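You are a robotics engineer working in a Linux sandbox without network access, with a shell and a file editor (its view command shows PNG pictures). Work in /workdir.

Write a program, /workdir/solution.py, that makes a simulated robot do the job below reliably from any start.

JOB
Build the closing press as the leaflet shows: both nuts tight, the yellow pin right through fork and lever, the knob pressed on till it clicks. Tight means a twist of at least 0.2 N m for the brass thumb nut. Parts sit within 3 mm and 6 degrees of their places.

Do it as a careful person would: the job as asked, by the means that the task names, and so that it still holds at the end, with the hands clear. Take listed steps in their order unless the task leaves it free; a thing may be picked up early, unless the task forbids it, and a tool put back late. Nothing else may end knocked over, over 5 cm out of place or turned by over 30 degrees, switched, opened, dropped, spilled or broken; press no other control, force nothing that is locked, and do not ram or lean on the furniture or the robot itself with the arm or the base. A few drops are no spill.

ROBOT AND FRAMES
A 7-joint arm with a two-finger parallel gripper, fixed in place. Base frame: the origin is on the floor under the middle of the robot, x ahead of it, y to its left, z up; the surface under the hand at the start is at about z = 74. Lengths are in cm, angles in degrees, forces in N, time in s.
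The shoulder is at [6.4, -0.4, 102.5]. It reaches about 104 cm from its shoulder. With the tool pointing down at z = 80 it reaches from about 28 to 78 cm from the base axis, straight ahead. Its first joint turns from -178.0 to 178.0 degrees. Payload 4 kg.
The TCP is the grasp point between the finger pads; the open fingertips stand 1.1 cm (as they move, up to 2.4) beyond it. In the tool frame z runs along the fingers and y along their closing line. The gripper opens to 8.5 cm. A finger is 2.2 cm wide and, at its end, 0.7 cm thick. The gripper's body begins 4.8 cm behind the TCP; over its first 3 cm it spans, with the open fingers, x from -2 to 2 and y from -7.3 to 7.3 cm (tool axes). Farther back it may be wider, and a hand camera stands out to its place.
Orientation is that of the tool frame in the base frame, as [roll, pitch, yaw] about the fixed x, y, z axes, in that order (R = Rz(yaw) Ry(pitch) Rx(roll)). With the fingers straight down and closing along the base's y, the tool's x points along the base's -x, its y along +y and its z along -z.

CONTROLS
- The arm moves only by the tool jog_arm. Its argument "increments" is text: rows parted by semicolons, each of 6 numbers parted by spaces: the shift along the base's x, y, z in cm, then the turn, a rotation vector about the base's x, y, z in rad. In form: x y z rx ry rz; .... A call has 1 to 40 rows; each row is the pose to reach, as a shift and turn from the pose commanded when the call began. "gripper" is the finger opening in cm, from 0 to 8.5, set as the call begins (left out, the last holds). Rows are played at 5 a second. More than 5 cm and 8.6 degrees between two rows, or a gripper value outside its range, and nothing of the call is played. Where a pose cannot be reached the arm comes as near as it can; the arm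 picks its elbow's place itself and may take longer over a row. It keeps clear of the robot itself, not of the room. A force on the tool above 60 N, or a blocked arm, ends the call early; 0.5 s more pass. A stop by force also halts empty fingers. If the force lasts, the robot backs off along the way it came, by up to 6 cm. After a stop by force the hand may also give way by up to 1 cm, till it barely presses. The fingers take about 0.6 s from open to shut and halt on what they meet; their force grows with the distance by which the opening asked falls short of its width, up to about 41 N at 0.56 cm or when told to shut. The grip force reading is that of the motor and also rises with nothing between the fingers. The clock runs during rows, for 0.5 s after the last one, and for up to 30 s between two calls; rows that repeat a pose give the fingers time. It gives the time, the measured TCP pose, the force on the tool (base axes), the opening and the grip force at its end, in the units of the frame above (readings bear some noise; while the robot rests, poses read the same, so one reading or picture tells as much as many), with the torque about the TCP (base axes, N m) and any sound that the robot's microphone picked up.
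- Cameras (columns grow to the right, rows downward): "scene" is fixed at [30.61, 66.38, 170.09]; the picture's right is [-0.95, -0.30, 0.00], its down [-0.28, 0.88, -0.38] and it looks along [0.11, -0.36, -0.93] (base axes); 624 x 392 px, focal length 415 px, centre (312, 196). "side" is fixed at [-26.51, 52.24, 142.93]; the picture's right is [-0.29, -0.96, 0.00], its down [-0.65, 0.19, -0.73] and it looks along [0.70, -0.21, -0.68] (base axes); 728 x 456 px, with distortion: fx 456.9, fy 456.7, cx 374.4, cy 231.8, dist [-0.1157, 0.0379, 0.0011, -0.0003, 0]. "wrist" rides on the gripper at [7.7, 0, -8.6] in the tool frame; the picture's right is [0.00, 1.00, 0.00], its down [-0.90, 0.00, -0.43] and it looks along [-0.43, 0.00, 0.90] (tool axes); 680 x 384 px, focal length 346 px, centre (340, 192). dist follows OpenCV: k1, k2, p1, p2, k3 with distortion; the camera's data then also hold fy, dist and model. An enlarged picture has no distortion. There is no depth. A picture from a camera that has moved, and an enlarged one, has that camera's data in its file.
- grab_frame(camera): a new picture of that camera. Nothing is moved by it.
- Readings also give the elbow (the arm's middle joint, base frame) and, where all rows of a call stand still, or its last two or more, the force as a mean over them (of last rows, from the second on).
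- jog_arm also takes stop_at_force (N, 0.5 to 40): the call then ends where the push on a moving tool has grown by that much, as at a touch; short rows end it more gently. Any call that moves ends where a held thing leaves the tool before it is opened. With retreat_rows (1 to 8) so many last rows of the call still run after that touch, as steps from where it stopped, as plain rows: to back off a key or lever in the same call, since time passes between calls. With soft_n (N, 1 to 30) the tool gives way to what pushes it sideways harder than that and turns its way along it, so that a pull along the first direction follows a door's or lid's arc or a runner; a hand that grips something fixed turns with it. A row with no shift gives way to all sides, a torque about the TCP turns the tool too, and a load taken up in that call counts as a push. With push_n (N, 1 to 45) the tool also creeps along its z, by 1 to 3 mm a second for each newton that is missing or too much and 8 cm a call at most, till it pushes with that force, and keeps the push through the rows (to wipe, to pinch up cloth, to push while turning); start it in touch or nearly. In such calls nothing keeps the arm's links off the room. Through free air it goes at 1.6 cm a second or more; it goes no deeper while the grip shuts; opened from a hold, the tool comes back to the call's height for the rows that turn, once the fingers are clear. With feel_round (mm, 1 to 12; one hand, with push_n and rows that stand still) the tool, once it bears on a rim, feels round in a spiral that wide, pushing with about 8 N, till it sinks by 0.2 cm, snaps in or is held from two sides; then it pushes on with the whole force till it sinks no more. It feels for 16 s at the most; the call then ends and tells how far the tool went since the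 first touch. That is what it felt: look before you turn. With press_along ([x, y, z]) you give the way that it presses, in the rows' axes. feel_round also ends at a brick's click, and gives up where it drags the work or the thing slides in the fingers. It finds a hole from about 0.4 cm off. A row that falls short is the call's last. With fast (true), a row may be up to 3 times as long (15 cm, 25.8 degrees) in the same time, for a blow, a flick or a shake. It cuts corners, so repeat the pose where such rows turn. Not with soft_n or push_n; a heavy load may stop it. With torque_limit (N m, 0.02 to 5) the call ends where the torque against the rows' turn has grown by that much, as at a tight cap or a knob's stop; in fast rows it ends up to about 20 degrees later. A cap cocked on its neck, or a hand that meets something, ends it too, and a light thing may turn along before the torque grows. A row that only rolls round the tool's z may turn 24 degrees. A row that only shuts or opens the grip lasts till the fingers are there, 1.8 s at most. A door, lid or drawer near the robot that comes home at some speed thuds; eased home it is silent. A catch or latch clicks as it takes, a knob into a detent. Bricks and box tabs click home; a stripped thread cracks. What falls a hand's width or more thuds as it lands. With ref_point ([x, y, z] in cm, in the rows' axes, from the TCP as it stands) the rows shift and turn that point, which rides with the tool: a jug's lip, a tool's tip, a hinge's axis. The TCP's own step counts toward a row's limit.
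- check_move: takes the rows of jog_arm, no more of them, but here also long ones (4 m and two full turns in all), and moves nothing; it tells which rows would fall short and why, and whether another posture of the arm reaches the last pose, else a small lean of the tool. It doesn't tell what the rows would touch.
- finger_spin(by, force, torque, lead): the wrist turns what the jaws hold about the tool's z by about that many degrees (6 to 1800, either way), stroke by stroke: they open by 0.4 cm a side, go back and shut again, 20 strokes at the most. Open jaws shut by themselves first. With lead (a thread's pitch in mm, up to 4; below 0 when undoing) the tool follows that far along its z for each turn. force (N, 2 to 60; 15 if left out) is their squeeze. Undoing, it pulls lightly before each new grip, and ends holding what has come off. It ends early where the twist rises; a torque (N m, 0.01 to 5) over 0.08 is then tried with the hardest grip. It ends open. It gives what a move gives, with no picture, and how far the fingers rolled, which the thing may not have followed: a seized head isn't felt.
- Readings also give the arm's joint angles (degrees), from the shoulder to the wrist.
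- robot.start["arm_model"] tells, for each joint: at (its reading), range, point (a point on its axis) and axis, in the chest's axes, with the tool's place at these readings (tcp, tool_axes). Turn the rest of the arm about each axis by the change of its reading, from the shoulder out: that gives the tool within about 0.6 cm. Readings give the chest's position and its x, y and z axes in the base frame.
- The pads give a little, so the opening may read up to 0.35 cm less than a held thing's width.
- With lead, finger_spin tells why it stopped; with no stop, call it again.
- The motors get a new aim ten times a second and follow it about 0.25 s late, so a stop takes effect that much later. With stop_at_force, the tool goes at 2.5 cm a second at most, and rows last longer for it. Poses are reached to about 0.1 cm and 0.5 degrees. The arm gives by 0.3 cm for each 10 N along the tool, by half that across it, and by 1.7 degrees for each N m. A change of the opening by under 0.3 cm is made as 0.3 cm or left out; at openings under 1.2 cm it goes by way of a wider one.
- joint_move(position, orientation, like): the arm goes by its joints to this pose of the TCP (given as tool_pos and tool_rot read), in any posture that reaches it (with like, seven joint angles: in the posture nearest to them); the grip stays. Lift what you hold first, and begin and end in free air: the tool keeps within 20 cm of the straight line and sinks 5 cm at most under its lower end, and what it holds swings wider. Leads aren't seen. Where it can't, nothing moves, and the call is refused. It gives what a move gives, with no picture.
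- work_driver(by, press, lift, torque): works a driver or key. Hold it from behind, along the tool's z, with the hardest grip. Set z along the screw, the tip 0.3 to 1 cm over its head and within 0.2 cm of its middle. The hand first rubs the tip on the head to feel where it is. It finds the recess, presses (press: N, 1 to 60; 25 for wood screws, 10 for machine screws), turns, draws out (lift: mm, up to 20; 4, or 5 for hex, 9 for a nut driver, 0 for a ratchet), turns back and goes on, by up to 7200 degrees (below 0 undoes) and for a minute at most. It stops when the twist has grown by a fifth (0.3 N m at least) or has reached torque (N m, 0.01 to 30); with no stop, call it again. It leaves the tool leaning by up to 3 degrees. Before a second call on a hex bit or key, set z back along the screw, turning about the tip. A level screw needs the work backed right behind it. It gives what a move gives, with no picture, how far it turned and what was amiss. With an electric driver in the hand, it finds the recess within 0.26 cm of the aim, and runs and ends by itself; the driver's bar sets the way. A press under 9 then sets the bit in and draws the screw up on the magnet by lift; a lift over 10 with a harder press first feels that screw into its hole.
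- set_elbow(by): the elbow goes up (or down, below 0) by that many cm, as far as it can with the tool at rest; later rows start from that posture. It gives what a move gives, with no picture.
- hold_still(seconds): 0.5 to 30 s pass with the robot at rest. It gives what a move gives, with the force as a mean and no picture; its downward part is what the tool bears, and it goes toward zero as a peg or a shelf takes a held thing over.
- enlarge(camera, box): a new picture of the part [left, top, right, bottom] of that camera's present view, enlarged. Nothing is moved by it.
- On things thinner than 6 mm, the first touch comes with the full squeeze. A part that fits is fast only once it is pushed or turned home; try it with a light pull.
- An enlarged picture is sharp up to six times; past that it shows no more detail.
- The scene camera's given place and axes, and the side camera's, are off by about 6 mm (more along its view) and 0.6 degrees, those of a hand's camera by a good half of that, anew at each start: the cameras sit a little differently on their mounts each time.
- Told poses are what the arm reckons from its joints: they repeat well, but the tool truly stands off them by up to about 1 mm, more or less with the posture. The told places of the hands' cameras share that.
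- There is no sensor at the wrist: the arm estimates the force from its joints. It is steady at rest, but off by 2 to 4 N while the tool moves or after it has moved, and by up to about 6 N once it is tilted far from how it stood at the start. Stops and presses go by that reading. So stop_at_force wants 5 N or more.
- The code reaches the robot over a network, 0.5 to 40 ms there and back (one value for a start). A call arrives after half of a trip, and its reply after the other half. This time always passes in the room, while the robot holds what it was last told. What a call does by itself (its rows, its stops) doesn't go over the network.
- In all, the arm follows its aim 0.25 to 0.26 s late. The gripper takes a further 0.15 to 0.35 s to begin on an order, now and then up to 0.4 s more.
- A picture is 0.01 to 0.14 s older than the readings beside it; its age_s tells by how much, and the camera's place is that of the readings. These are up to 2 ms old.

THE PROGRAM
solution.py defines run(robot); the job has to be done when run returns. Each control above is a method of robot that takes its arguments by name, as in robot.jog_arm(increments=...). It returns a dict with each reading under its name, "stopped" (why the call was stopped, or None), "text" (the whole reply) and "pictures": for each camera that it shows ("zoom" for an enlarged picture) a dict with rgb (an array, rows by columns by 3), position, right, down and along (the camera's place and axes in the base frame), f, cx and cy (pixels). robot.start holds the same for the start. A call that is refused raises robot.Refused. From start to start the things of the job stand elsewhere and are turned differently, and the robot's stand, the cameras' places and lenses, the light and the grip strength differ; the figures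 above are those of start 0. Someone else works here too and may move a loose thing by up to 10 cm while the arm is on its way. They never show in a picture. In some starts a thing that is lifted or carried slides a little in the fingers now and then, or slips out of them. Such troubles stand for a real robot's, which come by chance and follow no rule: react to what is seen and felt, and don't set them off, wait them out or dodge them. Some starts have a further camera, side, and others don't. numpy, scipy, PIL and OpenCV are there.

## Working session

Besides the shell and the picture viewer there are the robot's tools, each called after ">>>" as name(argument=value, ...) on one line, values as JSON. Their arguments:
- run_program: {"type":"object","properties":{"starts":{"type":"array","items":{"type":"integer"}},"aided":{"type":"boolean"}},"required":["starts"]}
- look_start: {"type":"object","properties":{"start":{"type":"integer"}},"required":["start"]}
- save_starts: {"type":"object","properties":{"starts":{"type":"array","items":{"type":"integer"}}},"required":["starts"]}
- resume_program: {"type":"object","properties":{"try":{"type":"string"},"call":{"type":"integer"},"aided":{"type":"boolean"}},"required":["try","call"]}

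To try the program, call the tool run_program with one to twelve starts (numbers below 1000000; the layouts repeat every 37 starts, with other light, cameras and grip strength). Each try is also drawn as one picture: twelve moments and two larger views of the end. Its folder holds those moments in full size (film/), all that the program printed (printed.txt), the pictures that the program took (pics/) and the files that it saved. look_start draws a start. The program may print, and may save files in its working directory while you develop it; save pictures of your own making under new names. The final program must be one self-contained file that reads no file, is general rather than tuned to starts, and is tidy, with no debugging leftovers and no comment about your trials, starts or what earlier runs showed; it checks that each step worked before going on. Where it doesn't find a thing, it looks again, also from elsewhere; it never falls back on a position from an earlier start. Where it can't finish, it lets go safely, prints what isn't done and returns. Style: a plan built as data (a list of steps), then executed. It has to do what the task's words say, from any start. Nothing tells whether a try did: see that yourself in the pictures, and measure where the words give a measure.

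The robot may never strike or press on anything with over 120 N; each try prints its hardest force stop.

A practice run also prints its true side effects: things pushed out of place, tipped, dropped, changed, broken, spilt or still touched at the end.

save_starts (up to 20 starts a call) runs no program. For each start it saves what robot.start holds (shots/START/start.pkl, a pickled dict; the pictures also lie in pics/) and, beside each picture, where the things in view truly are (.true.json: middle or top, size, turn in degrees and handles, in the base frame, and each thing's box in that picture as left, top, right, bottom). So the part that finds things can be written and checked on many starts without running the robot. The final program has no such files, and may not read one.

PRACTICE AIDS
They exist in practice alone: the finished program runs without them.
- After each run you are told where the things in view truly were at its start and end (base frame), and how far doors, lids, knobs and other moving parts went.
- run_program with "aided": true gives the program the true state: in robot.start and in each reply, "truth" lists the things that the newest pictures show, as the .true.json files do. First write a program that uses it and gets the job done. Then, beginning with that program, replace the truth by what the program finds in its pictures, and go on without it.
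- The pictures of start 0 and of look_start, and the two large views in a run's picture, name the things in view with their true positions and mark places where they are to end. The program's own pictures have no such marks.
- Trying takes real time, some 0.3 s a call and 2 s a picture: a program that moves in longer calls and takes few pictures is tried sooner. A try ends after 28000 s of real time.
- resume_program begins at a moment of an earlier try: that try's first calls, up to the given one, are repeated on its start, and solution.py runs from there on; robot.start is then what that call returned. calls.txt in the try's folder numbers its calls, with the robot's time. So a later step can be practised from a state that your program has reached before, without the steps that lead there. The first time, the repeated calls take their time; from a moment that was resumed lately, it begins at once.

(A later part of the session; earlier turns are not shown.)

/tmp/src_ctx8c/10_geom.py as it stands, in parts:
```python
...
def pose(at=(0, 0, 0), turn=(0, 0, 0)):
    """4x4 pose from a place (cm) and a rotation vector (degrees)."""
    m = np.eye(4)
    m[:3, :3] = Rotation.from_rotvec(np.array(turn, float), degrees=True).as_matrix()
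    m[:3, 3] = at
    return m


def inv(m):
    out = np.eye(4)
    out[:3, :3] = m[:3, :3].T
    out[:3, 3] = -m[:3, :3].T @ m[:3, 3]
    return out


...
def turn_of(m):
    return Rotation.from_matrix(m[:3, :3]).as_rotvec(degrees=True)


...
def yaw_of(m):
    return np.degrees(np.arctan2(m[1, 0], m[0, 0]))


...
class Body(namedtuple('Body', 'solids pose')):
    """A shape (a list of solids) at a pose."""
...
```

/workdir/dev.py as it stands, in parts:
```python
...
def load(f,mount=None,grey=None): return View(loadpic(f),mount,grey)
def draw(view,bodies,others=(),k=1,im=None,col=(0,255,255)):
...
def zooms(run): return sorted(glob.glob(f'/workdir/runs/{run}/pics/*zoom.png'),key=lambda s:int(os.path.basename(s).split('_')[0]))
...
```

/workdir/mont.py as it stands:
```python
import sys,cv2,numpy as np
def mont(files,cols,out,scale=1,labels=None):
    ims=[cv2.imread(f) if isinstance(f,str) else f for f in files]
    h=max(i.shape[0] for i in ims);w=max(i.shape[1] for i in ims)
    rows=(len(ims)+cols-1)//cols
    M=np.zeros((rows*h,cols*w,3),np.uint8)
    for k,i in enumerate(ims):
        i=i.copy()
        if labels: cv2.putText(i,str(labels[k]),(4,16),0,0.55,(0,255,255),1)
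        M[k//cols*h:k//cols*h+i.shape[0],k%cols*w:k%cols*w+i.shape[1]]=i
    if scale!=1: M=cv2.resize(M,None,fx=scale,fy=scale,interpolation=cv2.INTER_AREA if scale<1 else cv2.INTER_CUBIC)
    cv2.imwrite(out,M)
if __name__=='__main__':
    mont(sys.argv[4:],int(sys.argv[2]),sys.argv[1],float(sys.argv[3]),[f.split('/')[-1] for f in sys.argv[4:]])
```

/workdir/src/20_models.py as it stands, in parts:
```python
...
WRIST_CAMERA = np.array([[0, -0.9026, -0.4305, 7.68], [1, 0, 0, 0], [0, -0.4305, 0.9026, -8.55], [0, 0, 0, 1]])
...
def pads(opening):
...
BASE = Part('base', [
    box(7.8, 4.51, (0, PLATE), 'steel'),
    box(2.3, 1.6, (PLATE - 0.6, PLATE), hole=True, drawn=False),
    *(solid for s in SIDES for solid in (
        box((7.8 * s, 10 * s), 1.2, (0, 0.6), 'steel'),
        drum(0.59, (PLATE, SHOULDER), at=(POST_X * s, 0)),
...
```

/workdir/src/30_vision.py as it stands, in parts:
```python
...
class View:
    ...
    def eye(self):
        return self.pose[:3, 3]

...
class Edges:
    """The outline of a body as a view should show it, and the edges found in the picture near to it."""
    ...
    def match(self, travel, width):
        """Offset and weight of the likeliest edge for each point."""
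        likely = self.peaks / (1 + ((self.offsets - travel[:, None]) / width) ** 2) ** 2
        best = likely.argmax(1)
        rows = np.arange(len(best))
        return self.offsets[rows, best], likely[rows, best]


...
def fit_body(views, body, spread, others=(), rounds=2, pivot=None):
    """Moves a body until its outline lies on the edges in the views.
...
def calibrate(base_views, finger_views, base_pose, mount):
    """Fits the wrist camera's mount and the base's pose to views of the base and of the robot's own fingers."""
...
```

```bash
cd /workdir && grep "fit.*\(hover\|check_hold\|host_in\|inspect\|confirm\)" runs/046_start103/log.txt | head -42 | cut -c1-170
```

```text
 fit0 confirm_base base score 0.98 n441 d[-0.16  0.24 -0.63] r[ 0.   0.  -1.2] 
 fit3 hover die score 0.50 n468 d[-0.04  0.01  0.  ] r[ 0.  -0.  -0.3] truth-fit [ 0.12  0.04 -0.04] tilt 0 yaw 113.0
 fit4 hover die score 0.66 n466 d[-0.15  0.27 -0.01] r[-0.  -0.   0.3] truth-fit [ 0.22 -0.21 -0.03] tilt 0 yaw 113.0
 fit5 check_hold die score 0.51 n493 d[-0.04  0.01 -0.  ] r[ 0.4  0.1 -0.7] inhand err [ 0.34 -0.12  0.08] at [ 0.37 -0.11  2.49] tilt 0
 fit6 check_hold die score 0.57 n480 d[-0.21  0.02  0.47] r[1.1 2.  0.9] inhand err [ 0.48 -0.12 -0.38] at [ 0.37 -0.11  2.49] tilt 0
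 fit7 check_hold die score 0.37 n187 d[-0.   -0.02  0.  ] r[ 0.1 -0.  -0.1] inhand err [0.31 0.04 0.02] at [0.33 0.04 2.43] tilt 1
 fit8 check_hold die score 0.62 n187 d[-0.23 -0.01  0.02] r[ 0.8 -6.8  4.1] inhand err [0.64 0.05 0.01] at [0.33 0.04 2.43] tilt 1
 fit9 host_in base score 0.57 n279 d[ 0.05  0.09 -0.  ] r[0. 0. 0.] 
 fit10 check_hold die score 0.31 n355 d[-0.  0. -0.] r[-0. -0.  0.] inhand err [ 0.55  0.12 -0.03] at [0.23 0.11 2.39] tilt 3
 fit11 check_hold die score 0.45 n387 d[0.07 0.02 0.38] r[3.8 5.9 0.2] inhand err [ 0.38  0.16 -0.44] at [0.23 0.11 2.39] tilt 3
 fit12 host_in base score 0.64 n308 d[0.08 0.15 0.04] r[ 0.   0.  -0.1] 
 fit13 host_in base score 0.81 n587 d[0.07 0.08 0.02] r[0. 0. 0.] 
 fit14 host_in base score 0.87 n589 d[-0.17  0.08  0.15] r[ 0.  0. -0.] 
 fit15 inspect die score 0.91 n236 d[ 0.05 -0.07 -0.09] r[-0.4  0.7  0.3] truth-fit [0.07 0.04 0.51] tilt 0 yaw -45.0
 fit18 hover spring score 0.77 n385 d[ 0.01 -0.    0.  ] r[0. 0. 0.] truth-fit [-0.   -0.04  0.37] tilt 0 yaw 172.0
 fit19 hover spring score 0.98 n385 d[ 0.05 -0.27  0.01] r[0. 0. 0.] truth-fit [-0.04  0.23  0.36] tilt 0 yaw 172.0
 fit20 check_hold spring score 0.87 n386 d[-0. -0. -0.] r[0. 0. 0.] inhand err [ 0.23 -0.01 -0.4 ] at [ 0.23 -0.01  2.63] tilt 0
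 fit21 check_hold spring score 0.89 n385 d[-0.1   0.   -0.08] r[-0.1  0.   0. ] inhand err [ 0.33 -0.01 -0.32] at [ 0.23 -0.01  2.63] tilt 0
 fit22 check_hold spring score 0.88 n386 d[-0.  0. -0.] r[ 0. -0. -0.] inhand err [ 0.23  0.06 -0.34] at [0.22 0.06 2.69] tilt 0
 fit23 check_hold spring score 0.89 n385 d[-0.04  0.   -0.03] r[-0.   0.1 -0. ] inhand err [ 0.27  0.06 -0.31] at [0.22 0.06 2.69] tilt 0
 fit24 host_in base score 0.81 n564 d[ 0.07 -0.05 -0.03] r[ 0.   0.  -0.1] 
 fit25 host_in base score 0.83 n526 d[0.1  0.21 0.13] r[0. 0. 0.] 
 fit26 host_in base score 0.80 n395 d[-0.11  0.25  0.16] r[ 0.   0.  -0.1] 
 fit27 inspect spring score 0.78 n172 d[0.03 0.02 0.01] r[ 1.1  0.6 -0. ] truth-fit [0.17 0.13 0.36] tilt 0 yaw 164.0
 fit32 hover spring score 0.73 n385 d[0.01 0.   0.  ] r[0. 0. 0.] truth-fit [0.13 0.08 0.37] tilt 0 yaw -19.0
 fit33 hover spring score 0.98 n385 d[ 0.25 -0.1   0.01] r[0. 0. 0.] truth-fit [-0.11  0.18  0.36] tilt 0 yaw -19.0
 fit34 check_hold spring score 0.84 n386 d[-0. -0. -0.] r[0. 0. 0.] inhand err [ 0.12  0.09 -0.3 ] at [0.12 0.09 2.73] tilt 1
 fit35 check_hold spring score 0.86 n385 d[-0.04  0.   -0.03] r[ 0. -0.  0.] inhand err [ 0.16  0.09 -0.27] at [0.12 0.09 2.73] tilt 1
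 fit36 check_hold spring score 0.83 n386 d[-0. -0. -0.] r[-0.  0.  0.] inhand err [ 0.23  0.   -0.41] at [0.23 0.   2.62] tilt 1
 fit37 check_hold spring score 0.86 n385 d[-0.11 -0.   -0.08] r[-0.   0.4 -0. ] inhand err [ 0.33  0.   -0.33] at [0.23 0.   2.62] tilt 1
 fit38 host_in base score 0.49 n488 d[ 0.   -0.05  0.02] r[ 0.   0.  -0.1] 
 fit39 host_in base score 0.74 n390 d[ 0.15 -0.09 -0.11] r[0.  0.  0.1] 
 fit40 host_in base score 0.59 n480 d[-0.04  0.07  0.09] r[ 0.  0. -0.] 
 fit41 inspect spring score 0.74 n166 d[ 0.06 -0.13  0.11] r[ 0.9  0.5 -0. ] truth-fit [ 0.07 -0.13  0.26] tilt 0 yaw -102.0
 fit42 inspect spring score 0.74 n164 d[ 0.09 -0.13 -0.21] r[0.7 0.3 0. ] truth-fit [ 0.1  -0.12 -0.21] tilt 0 yaw -102.0
 fit43 inspect spring score 0.62 n172 d[ 0.15 -0.12 -0.29] r[0.4 0.2 0. ] truth-fit [ 0.14 -0.06 -0.94] tilt 0 yaw -102.0
 fit44 inspect spring score 0.47 n178 d[ 0.03 -0.07 -0.  ] r[-0.4  0.4  0. ] truth-fit [ 0.02 -0.12 -2.02] tilt 0 yaw -102.0
 fit45 inspect spring score 0.47 n179 d[ 0.03 -0.07  0.03] r[-0.5  0.5 -0. ] truth-fit [ 0.01 -0.11 -2.86] tilt 0 yaw -102.0
 fit46 inspect spring score 0.49 n203 d[0.02 0.05 0.03] r[0.1 0.  0. ] truth-fit [-0.08 -0.04 -3.66] tilt 0 yaw -102.0
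 fit47 inspect spring score 0.42 n204 d[ 0.07  0.02 -0.26] r[ 0.3 -0.   0. ] truth-fit [-0.02 -0.02 -4.17] tilt 0 yaw -102.0
 fit48 inspect spring score 0.30 n208 d[ 0.01  0.04 -0.01] r[0.5 0.2 0. ] truth-fit [-0.08 -0.06 -5.22] tilt 0 yaw -102.0
 fit49 inspect spring score 0.28 n218 d[ 0.03  0.04 -0.02] r[-0.1  0.2  0. ] truth-fit [-0.07 -0.04 -6.01] tilt 0 yaw -102.0
```

```bash
cd /workdir && sed -n 60,120p dev.py; ls runs/046_start103/pics | head -14; head -30 runs/046_start103/calls.txt | cut -c1-150; ls runs | sed 's/_.*//' | uniq -c | tr '\n' ' '
```

```text
    S['parts']=[(KIND[t['name']],truth_pose(t,S['frame'][2,3])) for t in S['truth'] if t['name'] in KIND]
    return S
PARTS={p.name:p for p in [BASE]+PLAINEST_FIRST}
def zooms(run): return sorted(glob.glob(f'/workdir/runs/{run}/pics/*zoom.png'),key=lambda s:int(os.path.basename(s).split('_')[0]))
def bench_of(run,tag=0):
    d=pickle.load(open(f'/workdir/runs/{run}/state_{tag}.pkl','rb')); h=Hand.__new__(Hand); h.mount,h.grey=d['mount'],d['grey']
    b=Bench(h); b.frame=d['frame']; b.built=[Thing(PARTS[n],p) for n,p in d['built']]; b.loose=[Thing(PARTS[n],p) for n,p in d['loose']]
    return b,d
def scan_of(run):
    b,d=bench_of(run); fs=[f for f in zooms(run) if int(os.path.basename(f).split('_')[0])<=d['call']]
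    return b,[load(f,d['mount'],d['grey']) for f in fs[-12:]]
KIND['pin rack']=RACK
def draw_pts(V,ar,table,out='v/a.png',k=1):
    ims=[]
    for v in V:
        im=v.rgb[:,:,::-1].copy()
        for p,z in zip(v.project(ar),ar[:,2]):
            if v.shows(p): cv2.circle(im,tuple(np.rint(p).astype(int).tolist()),0,(255,0,0) if z<table-0.3 else (0,int(min(255,max(0,z-table)*25)),255),-1)
        ims.append(im)
    mont(ims,3,out,k)
000_scene.json
000_scene.png
000_side.json
000_side.png
000_wrist.json
000_wrist.png
004_zoom.json
004_zoom.png
006_zoom.json
006_zoom.png
009_zoom.json
009_zoom.png
011_zoom.json
011_zoom.png
1 3.4 s jog_arm
2 7.7 s jog_arm
3 7.7 s enlarge
4 11.2 s jog_arm
5 11.2 s enlarge
6 13.9 s jog_arm
7 13.9 s enlarge
8 16.0 s jog_arm
9 16.0 s enlarge
10 21.4 s jog_arm
11 23.0 s set_elbow
12 23.0 s enlarge
13 28.3 s jog_arm
14 28.4 s enlarge
15 30.5 s jog_arm
16 30.5 s enlarge
17 30.5 s enlarge
18 34.9 s jog_arm
19 34.9 s enlarge
20 37.0 s jog_arm
21 37.0 s enlarge
22 39.4 s jog_arm
23 39.4 s enlarge
24 41.7 s jog_arm
25 41.7 s enlarge
26 44.3 s jog_arm
27 44.3 s enlarge
28 46.6 s jog_arm
29 46.6 s enlarge
30 52.0 s jog_arm
      1 003       1 004       1 005       1 006       1 007       1 008       1 009       3 010       8 011       1 012       1 013       1 014       1 015       2 016       2 017       2 018       1 019       1 020       1 021       1 022       1 023       1 024       1 025       1 026       1 027       1 028       8 029       1 030       1 031       9 032       1 033       8 034       9 035       9 036       8 037      12 038      11 039      12 040       1 041       1 042       1 043       1 044       1 045      12 046 
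```

```bash
cd /workdir && cat > c_data.py <<'E'
"""collects the calibration pictures of all runs -> cal.pkl (paths only)"""
from dev import *
L=pickle.load(open('layouts.pkl','rb')); out={}
for d in sorted(glob.glob('runs/0[234]*')):
    run=os.path.basename(d)
    if 'start' not in run: continue
    fs=zooms(run)[:14]
    if len(fs)<8: continue
    J=[json.load(open(f[:-3]+'json')) for f in fs]
    k=[i for i in range(6,len(fs)) if np.allclose(J[i]['position'],J[i-1]['position'])]
    if not k or int(os.path.basename(fs[0]).split('_')[0])>8: continue
    s=int(''.join(c for c in run.split('start')[1] if c.isdigit()))
    if s in out and out[s][0][:3]>='035': continue
    out[s]=(run,fs[k[0]-6:k[0]+1])
print(len(out),sorted(out)); pickle.dump(out,open('cal.pkl','wb'))
print(J[k[0]] if k else J[0]); print(L[0][0])
E
python3 c_data.py; cat src/10_geom.py | sed -n 1,75p
```

```text
41 [2, 3, 4, 5, 6, 10, 11, 12, 15, 17, 18, 19, 24, 26, 28, 30, 31, 32, 36, 37, 49, 59, 62, 63, 64, 65, 66, 72, 101, 102, 103, 106, 107, 1015, 1016, 1018, 1019, 1020, 1021, 1022, 1024]
{'position': [51.67, 18.28, 139.66], 'right': [0.3713, -0.9286, 0.0006], 'down': [-0.9242, -0.3694, 0.0975], 'along': [-0.0902, -0.0368, -0.9953], 'f': 539.7, 'cx': 340.0, 'cy': 299.4, 'age_s': 0.03}
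[[ 0.706  0.709  0.    38.455]
 [-0.709  0.706  0.    40.32 ]
 [ 0.     0.     1.    74.   ]
 [ 0.     0.     0.     1.   ]]
"""Builds the closing press.

Every part is a small solid model whose outline is fitted to pictures of the hand's camera: on the table, in the
fingers and in its seat. PLAN, at the end, lists the steps. Lengths are in cm, angles in degrees, forces in N.
"""
import contextlib
import itertools
from collections import deque, namedtuple

import cv2
import numpy as np
from scipy import ndimage
from scipy.spatial import KDTree
from scipy.spatial.transform import Rotation

# ---------------------------------------------------------------- poses

X, Y, Z = np.eye(3)


def pose(at=(0, 0, 0), turn=(0, 0, 0)):
    """4x4 pose from a place (cm) and a rotation vector (degrees)."""
    m = np.eye(4)
    m[:3, :3] = Rotation.from_rotvec(np.array(turn, float), degrees=True).as_matrix()
    m[:3, 3] = at
    return m


def inv(m):
    out = np.eye(4)
    out[:3, :3] = m[:3, :3].T
    out[:3, 3] = -m[:3, :3].T @ m[:3, 3]
    return out


def apply(m, points):
    return np.asarray(points, float) @ m[:3, :3].T + m[:3, 3]


def shifted(m, by):
    return pose(by) @ m


def turn_of(m):
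    return Rotation.from_matrix(m[:3, :3]).as_rotvec(degrees=True)


def turned(m, turn, about=None):
    """The pose turned by a rotation vector (degrees) about its own origin, or about a point."""
    about = m[:3, 3] if about is None else np.asarray(about, float)
    return pose(about, turn) @ pose(-about) @ m


def blend(a, b, share):
    return shifted(turned(a, share * turn_of(b @ inv(a))), share * (b - a)[:3, 3])


def gap(a, b):
    """Distance (cm) and angle (degrees) between two poses."""
    return np.linalg.norm((a - b)[:3, 3]), np.linalg.norm(turn_of(a @ inv(b)))


def yaw_of(m):
    return np.degrees(np.arctan2(m[1, 0], m[0, 0]))


def on_end(m):
    """Whether the pose's z points about straight up or down."""
    return abs(m[2, 2]) > 0.95


def wrap(angle, period=360):
    return (angle + period / 2) % period - period / 2
```

```bash
cd /workdir && sed -i "s/J\[i-1\]\['position'\])/J[i-1]['position'],atol=0.3)/" c_data.py && python3 c_data.py | head -1; ls runs/046_start105/pics | grep zoom.png | head -12 | tr '\n' ' '; head -22 runs/046_start105/calls.txt | tr '\n' ';'
```

```text
70 [1, 2, 3, 4, 5, 6, 7, 8, 9, 10, 11, 12, 13, 14, 15, 16, 17, 18, 19, 20, 21, 22, 24, 25, 26, 27, 28, 29, 30, 31, 32, 33, 34, 35, 36, 37, 49, 59, 60, 62, 63, 64, 65, 66, 71, 72, 100, 101, 102, 103, 104, 105, 106, 107, 108, 109, 110, 111, 1013, 1014, 1015, 1016, 1017, 1018, 1019, 1020, 1021, 1022, 1023, 1024]
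004_zoom.png 006_zoom.png 009_zoom.png 011_zoom.png 015_zoom.png 019_zoom.png 021_zoom.png 022_zoom.png 025_zoom.png 027_zoom.png 029_zoom.png 032_zoom.png 1 3.4 s jog_arm;2 7.7 s jog_arm;3 7.7 s enlarge;4 11.0 s jog_arm;5 11.0 s enlarge;6 13.6 s jog_arm;7 13.6 s enlarge;8 15.7 s jog_arm;9 15.7 s enlarge;10 21.0 s jog_arm;11 22.2 s set_elbow;12 22.2 s enlarge;13 27.6 s jog_arm;14 29.4 s set_elbow;15 29.4 s enlarge;16 31.6 s jog_arm;17 31.6 s enlarge;18 31.6 s enlarge;19 35.9 s jog_arm;20 35.9 s enlarge;21 37.8 s jog_arm;22 37.8 s enlarge;
```

```bash
cd /workdir && cat > c_test.py <<'E'
from dev import *
from multiprocessing import Pool
L=pickle.load(open('layouts.pkl','rb')); C=pickle.load(open('cal.pkl','rb'))
def data(s):
    run,fs=C[s]; V=[load(f) for f in fs]; F=V.pop(); F.told=WRIST_CAMERA.copy(); F.told[:3,:3]=Rotation.from_matrix(F.told[:3,:3]).as_matrix()
    g=L[s%37][0]; best=None
    for sp in (1.2,2.4):
        f=fit_body(V[:1],Body(BASE.solids,g),(sp,sp,0.6,0,0,4))
        if best is None or f.score>best.score+0.05: best=f
    return V,F,best
def scores(V,F,mount,frame):
    out=[]
    for v,b in [(v,Body(BASE.solids,frame)) for v in V]+[(F,Body(pads(8.51),np.eye(4)))]:
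        v.pose=v.told@mount; e=Edges(v,b); out.append(np.mean(np.minimum(e.match(np.zeros(len(e.points)),1.6)[1]/0.35,1)))
    return np.array(out)
def one(s):
    V,F,f=data(s); m,fr=calibrate(V,[(F,8.51)],f.pose,np.eye(4))
    return s,f.score,f.pose[2,3],m,fr,scores(V,F,m,fr)
if __name__=='__main__':
    cv2.setNumThreads(1); R={}
    for s,sc,z0,m,fr,S in Pool(os.cpu_count()).map(one,[int(a) for a in sys.argv[1:]] or sorted(C)):
        R[s]=(m,fr); print(s,'%.2f z0 %.2f'%(sc,z0),m[:3,3].round(2),turn_of(m).round(2),'z %.2f'%fr[2,3],S.round(2))
    pickle.dump(R,open('/tmp/cal_last.pkl','wb'))
E
nproc; time OMP_NUM_THREADS=1 python3 c_test.py | sed 's/  */ /g'
```

```text
2multiprocessing.pool.RemoteTraceback: 
"""
Traceback (most recent call last):
  File "/workdir/c_test.py", line 17, in one
    V,F,f=data(s); m,fr=calibrate(V,[(F,8.51)],f.pose,np.eye(4))
          ~~~~^^^
  File "/workdir/c_test.py", line 6, in data
    g=L[s%37][0]; best=None
      ~^^^^^^
KeyError: 25
"""

The above exception was the direct cause of the following exception:

Traceback (most recent call last):
  File "/workdir/c_test.py", line 21, in <module>
    for s,sc,z0,m,fr,S in Pool(os.cpu_count()).map(one,[int(a) for a in sys.argv[1:]] or sorted(C)):
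                          ~~~~~~~~~~~~~~~~~~~~~~~~^^^^^^^^^^^^^^^^^^^^^^^^^^^^^^^^^^^^^^^^^^^^^^^^^
KeyError: 25

real	0m37.949s
user	1m8.086s
sys	0m0.854s
```

```bash
cd /workdir && python3 - <<'E'
from dev import *
import collections
F=collections.defaultdict(list)
for f in glob.glob('runs/0*start*/state_*.pkl'):
    if not f.endswith('state_0.pkl') and not f.endswith('state_1.pkl'): continue
    s=int(''.join(c for c in f.split('start')[1].split('/')[0] if c.isdigit())); F[s%37].append(pickle.load(open(f,'rb'))['frame'])
B={}
for k,v in F.items():
    a=np.median([[*m[:2,3],yaw_of(m)] for m in v],0); B[k]=pose([a[0],a[1],74],a[2]*Z)
print(len(B), [k for k in range(37) if k not in B]); pickle.dump(B,open('frames.pkl','wb'))
E
sed -i "s/L=pickle.load(open('layouts.pkl','rb'))/L={k:v[0] for k,v in pickle.load(open('layouts.pkl','rb')).items()}|pickle.load(open('frames.pkl','rb'))/; s/g=L\[s%37\]\[0\]/g=L[s%37]/" c_test.py; time OMP_NUM_THREADS=1 python3 c_test.py | sed 's/  */ /g; s/\[ /[/g; s/0\./\./g'
```

```text
37 []
1 .97 z0 73.90 [.14 .03 -.24] [-.23 -.37 -.24] z 74.05 [.99 .99 .97 .91 .94 .96 .83]
2 .96 z0 74.62 [-.05 -.1 .71] [-.34 -.01 -.1 ] z 74.04 [.96 .99 .98 .94 .96 .97 .89]
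3 .90 z0 74.14 [.12 -.2 .04] [-.08 -.24 -.28] z 74.02 [.92 .98 .98 .9 .95 .93 .78]
4 .99 z0 73.90 [-.28 .05 -.27] [.19 .09 -.11] z 74.06 [.99 .99 .97 .94 .95 .97 .88]
5 .98 z0 74.41 [-.24 -.07 .26] [.08 -.09 .06] z 74.04 [.98 .98 .96 .92 .96 .94 .78]
6 .98 z0 74.20 [.41 .34 .01] [.14 -.22 -.15] z 74.09 [.99 .95 .93 .89 .93 .94 .86]
7 .99 z0 74.05 [.04 .4 -.1 ] [-.17 -.16 .19] z 74.10 [.98 .98 .96 .94 .95 .95 .84]
8 .99 z0 73.81 [-.18 .07 -.33] [.23 .21 -.18] z 74.04 [.98 .97 .97 .93 .93 .95 .8 ]
9 .94 z0 74.01 [-.16 .07 -.14] [.07 .4 .19] z 74.04 [.94 .94 .93 .75 .94 .96 .83]
10 .99 z0 73.80 [.18 .11 -.35] [.23 -.22 .11] z 74.05 [.99 .99 .96 .96 .97 .97 .86]
11 .92 z0 73.79 [.2 -.27 -.45] [.19 .31 -.16] z 73.92 [.93 .99 .88 .83 .98 .96 .88]
12 .97 z0 74.55 [-.06 .02 .41] [.42 -.02 .23] z 74.04 [.98 .99 .96 .92 .94 .97 .84]
13 .96 z0 74.35 [-.17 .12 .61] [-.32 -.26 -.08] z 73.96 [.98 .99 .96 .9 .96 .96 .94]
14 .98 z0 73.78 [-.02 .12 -.34] [-.19 .03 -.26] z 73.99 [.98 .91 .94 .88 .92 .96 .8 ]
15 .92 z0 73.56 [.16 -.11 -.76] [.34 .34 .14] z 74.00 [.93 .98 .95 .95 .97 .97 .84]
16 .98 z0 74.26 [.31 -.02 -.05] [.03 -.53 .37] z 74.16 [.98 .96 .97 .9 .94 .93 .8 ]
17 .88 z0 73.82 [-.03 .21 -.36] [.24 .02 -.07] z 74.02 [.94 .97 .97 .92 .94 .97 .8 ]
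18 .99 z0 73.73 [.1 .36 -.28] [.24 .35 .04] z 73.99 [.99 .96 .96 .95 .95 .98 .76]
19 .89 z0 74.38 [-.28 .07 .39] [-.11 -.06 .3 ] z 74.02 [.91 .99 .96 .86 .93 .95 .91]
20 .99 z0 74.57 [-.14 -.27 .45] [.02 -.05 .03] z 74.00 [.99 .98 .97 .95 .96 .97 .79]
21 .98 z0 73.58 [-. .29 -.47] [-.03 -.04 -.22] z 74.04 [.98 .97 .93 .93 .96 .97 .7 ]
22 .98 z0 73.91 [.02 .11 -.07] [-.18 .31 .35] z 73.96 [1. .98 .94 .9 .98 .69 .87]
24 .89 z0 74.01 [-.28 -.14 -.22] [.26 .05 -.55] z 74.03 [.93 .97 .96 .83 .95 .95 .86]
25 .93 z0 73.83 [-.19 -.05 -.29] [-.06 .19 .15] z 74.04 [.94 .99 .99 .95 .97 .98 .86]
26 .99 z0 73.93 [-.27 -.21 -.26] [.1 .11 .16] z 74.04 [.98 .98 .98 .94 .92 .95 .8 ]
27 .91 z0 74.51 [.22 -.21 .46] [-.06 .08 -.04] z 73.99 [.93 .96 .93 .9 .92 .93 .84]
28 .99 z0 74.26 [.24 -.29 .11] [.22 -.25 .56] z 73.97 [.99 .92 .75 .9 .96 .95 .79]
29 .99 z0 74.42 [-.01 .28 .48] [.3 .17 -.02] z 74.07 [.99 .97 .97 .94 .96 .94 .94]
30 .95 z0 74.09 [.13 .04 .06] [-.12 .1 .56] z 74.07 [.95 .96 .95 .94 .95 .94 .84]
31 .99 z0 74.45 [-.26 .29 .34] [.17 .21 -.27] z 74.08 [.99 .98 .9 .91 .95 .96 .84]
32 .91 z0 74.32 [. .09 .24] [-.02 -.1 -.19] z 74.06 [.9 .99 .94 .92 .92 .96 .9 ]
33 .88 z0 73.52 [.08 -.2 -.79] [-.02 -.2 .06] z 74.00 [.89 .98 .97 .95 .96 .95 .82]
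34 .94 z0 74.15 [.03 -.62 -.21] [.01 .06 -.07] z 74.01 [.95 .99 .96 .93 .96 .96 .83]
35 .97 z0 73.95 [.18 -.27 -.26] [.05 .12 .18] z 74.01 [.97 .96 .96 .9 .94 .98 .9 ]
36 .99 z0 73.77 [-.19 .03 -.37] [.03 .11 -.21] z 74.04 [.99 .98 .94 .94 .96 .96 .84]
37 .94 z0 74.05 [.05 -.11 .08] [-.09 .34 -.43] z 73.97 [.95 .99 .87 .85 .92 .97 .88]
49 .99 z0 74.28 [.16 .26 .42] [.1 .16 .28] z 73.98 [.98 .99 .95 .88 .97 .96 .9 ]
59 .98 z0 74.05 [.08 .13 -.04] [.07 -.15 -. ] z 74.01 [.98 .98 .93 .86 .94 .96 .8 ]
60 .97 z0 73.46 [-.01 .33 -.42] [-.19 .07 -.13] z 73.92 [.98 .99 .96 .92 .97 .95 .8 ]
62 .90 z0 73.88 [-.24 -.09 -.27] [.13 .28 -.26] z 73.95 [.94 .99 .97 .88 .96 .98 .91]
63 .99 z0 74.60 [.09 -.07 .4 ] [.54 -.12 .04] z 74.04 [.99 .99 .95 .91 .96 .97 .86]
64 .95 z0 73.60 [.17 .18 -.45] [.03 .28 .53] z 74.02 [.96 .98 .97 .89 .96 .97 .78]
65 .99 z0 74.15 [.08 .15 .01] [.03 .17 .04] z 74.06 [.98 .99 .97 .94 .96 .96 .89]
66 .99 z0 73.15 [.18 .47 -.92] [-.02 .27 -.07] z 74.00 [.99 .98 .97 .96 .96 .91 .76]
71 .91 z0 73.96 [.06 .01 -.15] [-.09 .04 .13] z 74.06 [.92 .99 .95 .93 .96 .96 .89]
72 .91 z0 74.08 [.08 -.18 -.08] [-.17 -.08 -.02] z 73.98 [.92 .98 .95 .88 .91 .96 .81]
100 .98 z0 74.13 [-.12 .34 -.04] [.24 .13 .08] z 74.08 [.98 .98 .94 .91 .94 .95 .8 ]
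101 .89 z0 74.00 [.24 -.06 -.25] [.74 -.07 .08] z 73.90 [.92 .98 .97 .95 .97 .98 .79]
102 .97 z0 73.81 [-.12 .45 -.49] [.41 -.12 .22] z 74.15 [.98 .97 .96 .9 .92 .89 .73]
103 .98 z0 73.37 [-.21 .17 -.28] [.75 .28 -1.92] z 73.56 [.83 .94 .81 .8 .77 .78 .39]
104 .94 z0 73.50 [-.17 -.04 -.8 ] [.15 .07 -.09] z 74.05 [.94 .96 .91 .89 .93 .94 .71]
105 .98 z0 73.96 [-.04 .63 -.05] [.51 -.75 -1.02] z 74.05 [.4 .89 .51 .8 .63 .72 .33]
106 .94 z0 73.31 [.22 .06 -.85] [-.29 .24 -.41] z 74.02 [.94 .99 .86 .9 .96 .96 .78]
107 .89 z0 74.06 [.55 . -.11] [.19 -.21 .07] z 74.03 [.92 .97 .88 .85 .97 .95 .85]
108 .86 z0 74.10 [.1 .13 -.01] [.18 .04 . ] z 74.03 [.89 .99 .91 .88 .94 .93 .76]
109 .96 z0 74.13 [.21 .04 .13] [.14 .21 -.17] z 73.98 [.97 .98 .96 .93 .92 .97 .86]
110 .98 z0 73.51 [-.35 .21 -.45] [-.34 .15 -.22] z 74.01 [.99 .99 .96 .95 .96 .97 .83]
111 .96 z0 74.29 [-.43 -.09 .14] [.38 .08 -.56] z 74.01 [.98 .99 .99 .94 .94 .96 .92]
1013 .98 z0 74.47 [-.08 .36 .55] [.27 -.31 -.03] z 74.02 [.99 .98 .97 .94 .96 .95 .9 ]
1014 .90 z0 74.50 [-.33 .01 .48] [.21 -.21 -.19] z 74.06 [.92 .99 .98 .93 .95 .97 .95]
1015 .99 z0 73.95 [-.33 -.01 -.16] [.1 .33 -.05] z 74.04 [.98 .99 .98 .93 .95 .94 .82]
1016 .92 z0 74.36 [-.19 -.25 .11] [.09 .06 .21] z 74.07 [.92 .98 .95 .93 .94 .96 .85]
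1017 .99 z0 73.87 [.17 .05 -.15] [-.05 .26 -.02] z 73.95 [.99 .98 .98 .95 .97 .99 .8 ]
1018 .89 z0 74.03 [.17 .06 -.11] [.15 -.12 -.3 ] z 74.02 [.92 .99 .98 .95 .96 .98 .88]
1019 .98 z0 73.86 [.15 .17 -.36] [.08 .28 -.03] z 74.07 [.97 .98 .95 .87 .93 .93 .8 ]
1020 .98 z0 74.44 [.06 -.24 .22] [.1 .08 -.02] z 74.09 [.96 .9 .93 .79 .87 .88 .81]
1021 .99 z0 73.57 [-.32 .39 -.55] [-.07 -.17 .29] z 74.03 [.99 .97 .97 .93 .96 .96 .81]
1022 .99 z0 74.06 [.03 .12 -.11] [.48 .08 -.07] z 74.03 [.99 .99 .96 .94 .97 .96 .89]
1023 .96 z0 74.12 [.1 -.15 .21] [-.26 .2 -.15] z 73.98 [.97 .98 .96 .92 .98 .97 .96]
1024 .95 z0 73.99 [.12 .28 .14] [.03 .35 -.25] z 74.00 [.96 .99 .97 .93 .96 .97 .83]
real	0m40.065s
user	1m17.086s
sys	0m0.733s
```

```bash
cd /workdir && cat > c_one.py <<'E'
from c_test import *
ims=[];lab=[]
for s in map(int,sys.argv[1:]):
    V,F,f=data(s)
    for i,(v,solids,at) in enumerate([(v,BASE.solids,f.pose) for v in V]+[(F,pads(8.51),np.eye(4))]):
        v.pose=v.told.copy(); loose=(1,1,1,0,0,4) if solids is BASE.solids else (1,1,1,0,0,2)
        g=fit_body([v],Body(solids,at),0.3*np.array(loose)); d=inv(at)@g.pose
        g2=fit_body([v],Body(solids,at),0.7*np.array(loose)); d2=inv(at)@g2.pose
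        print(s,i,'%.2f'%g.score,d[:3,3].round(2),turn_of(d).round(1),'| %.2f'%g2.score,d2[:3,3].round(2),turn_of(d2).round(1))
        if v is F: ims+= [draw(v,[Body(solids,g.pose)]),draw(v,[Body(solids,g2.pose)])]; lab+=[f'{s} narrow',f'{s} wide']
mont(ims,2,'v/a.png',1,lab)
E
python3 c_one.py 103 105 22 28
```

```text
103 0 0.98 [ 0.   -0.01 -0.07] [0. 0. 0.] | 0.97 [ 0.   -0.02 -0.1 ] [0. 0. 0.]
103 1 0.98 [-0.35 -0.17 -0.07] [ 0.  0. -0.] | 0.98 [-0.35 -0.17 -0.08] [ 0.  0. -0.]
103 2 0.66 [-0.26  0.05 -0.  ] [ 0.  0. -0.] | 0.96 [-0.93  0.05 -0.05] [ 0.   0.  -0.1]
103 3 0.92 [-0.08  0.11 -0.21] [ 0.   0.  -0.1] | 0.92 [-0.08  0.11 -0.24] [ 0.   0.  -0.1]
103 4 0.43 [-0.03  0.45 -0.09] [0.  0.  0.1] | 0.92 [-0.03  0.78 -0.06] [ 0.  0. -0.]
103 5 0.96 [-0.09  0.44 -0.1 ] [ 0.  0. -0.] | 0.96 [-0.09  0.44 -0.12] [ 0.  0. -0.]
103 6 0.45 [-0.03 -0.03  0.1 ] [0.  0.  0.1] | 0.76 [-0.65  0.21  0.65] [ 0.   0.  -0.2]
105 0 0.98 [0. 0. 0.] [ 0.  0. -0.] | 0.98 [0. 0. 0.] [ 0.  0. -0.]
105 1 0.52 [-0.04 -0.4   0.1 ] [ 0.   0.  -0.1] | 0.98 [-0.06 -0.91  0.16] [ 0.   0.  -0.1]
105 2 0.29 [-0.46 -0.08 -0.13] [ 0.  0. -0.] | 0.78 [-0.28 -1.27 -0.11] [0. 0. 0.]
105 3 0.93 [-0.04 -0.05  0.02] [0. 0. 0.] | 0.93 [-0.04 -0.05  0.03] [0. 0. 0.]
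105 4 0.49 [ 0.04  0.19 -0.12] [0. 0. 0.] | 0.96 [-1.35  0.19 -0.15] [0. 0. 0.]
105 5 0.69 [-0.2   0.42  0.03] [ 0.  0. -0.] | 0.98 [-0.77  0.41 -0.03] [0. 0. 0.]
105 6 0.29 [0.37 0.01 0.07] [ 0.  0. -0.] | 0.86 [0.37 0.68 0.27] [0.  0.  0.1]
22 0 0.98 [-0.  0. -0.] [0. 0. 0.] | 0.98 [-0.    0.   -0.01] [0. 0. 0.]
22 1 0.97 [0.38 0.08 0.04] [0. 0. 0.] | 0.97 [0.38 0.08 0.04] [0. 0. 0.]
22 2 0.95 [ 0.6 -0.1  0. ] [ 0.   0.  -0.1] | 0.95 [ 0.6  -0.1   0.01] [ 0.   0.  -0.1]
22 3 0.94 [ 0.07 -0.15  0.07] [ 0.  0. -0.] | 0.94 [ 0.08 -0.16  0.08] [ 0.   0.  -0.1]
22 4 0.96 [ 0.19 -0.55  0.  ] [ 0.   0.  -0.1] | 0.96 [ 0.19 -0.55 -0.  ] [ 0.   0.  -0.1]
22 5 0.96 [ 0.07 -0.31  0.22] [ 0.  0. -0.] | 0.96 [ 0.08 -0.31  0.27] [ 0.  0. -0.]
22 6 0.86 [ 0.1  -0.06  0.14] [ 0.   0.  -0.3] | 0.86 [ 0.1  -0.06  0.14] [ 0.   0.  -0.4]
28 0 0.99 [-0.    0.    0.02] [0. 0. 0.] | 0.99 [-0.    0.    0.02] [0. 0. 0.]
28 1 0.98 [-0.43  0.25 -0.08] [ 0.   0.  -0.1] | 0.98 [-0.43  0.26 -0.09] [ 0.   0.  -0.1]
28 2 0.96 [-0.05  0.65 -0.04] [ 0.  0. -0.] | 0.96 [-0.05  0.65 -0.04] [ 0.  0. -0.]
28 3 0.90 [-0.02 -0.02 -0.11] [ 0.  0. -0.] | 0.90 [-0.02 -0.01 -0.12] [ 0.  0. -0.]
28 4 0.96 [0.45 0.32 0.01] [ 0.  0. -0.] | 0.96 [0.46 0.33 0.  ] [ 0.  0. -0.]
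28 5 0.96 [ 0.52  0.16 -0.08] [ 0.  0. -0.] | 0.96 [ 0.53  0.16 -0.09] [ 0.  0. -0.]
28 6 0.82 [-0.25 -0.15 -0.25] [ 0.   0.  -0.3] | 0.83 [-0.25 -0.15 -0.25] [ 0.   0.  -0.3]
```

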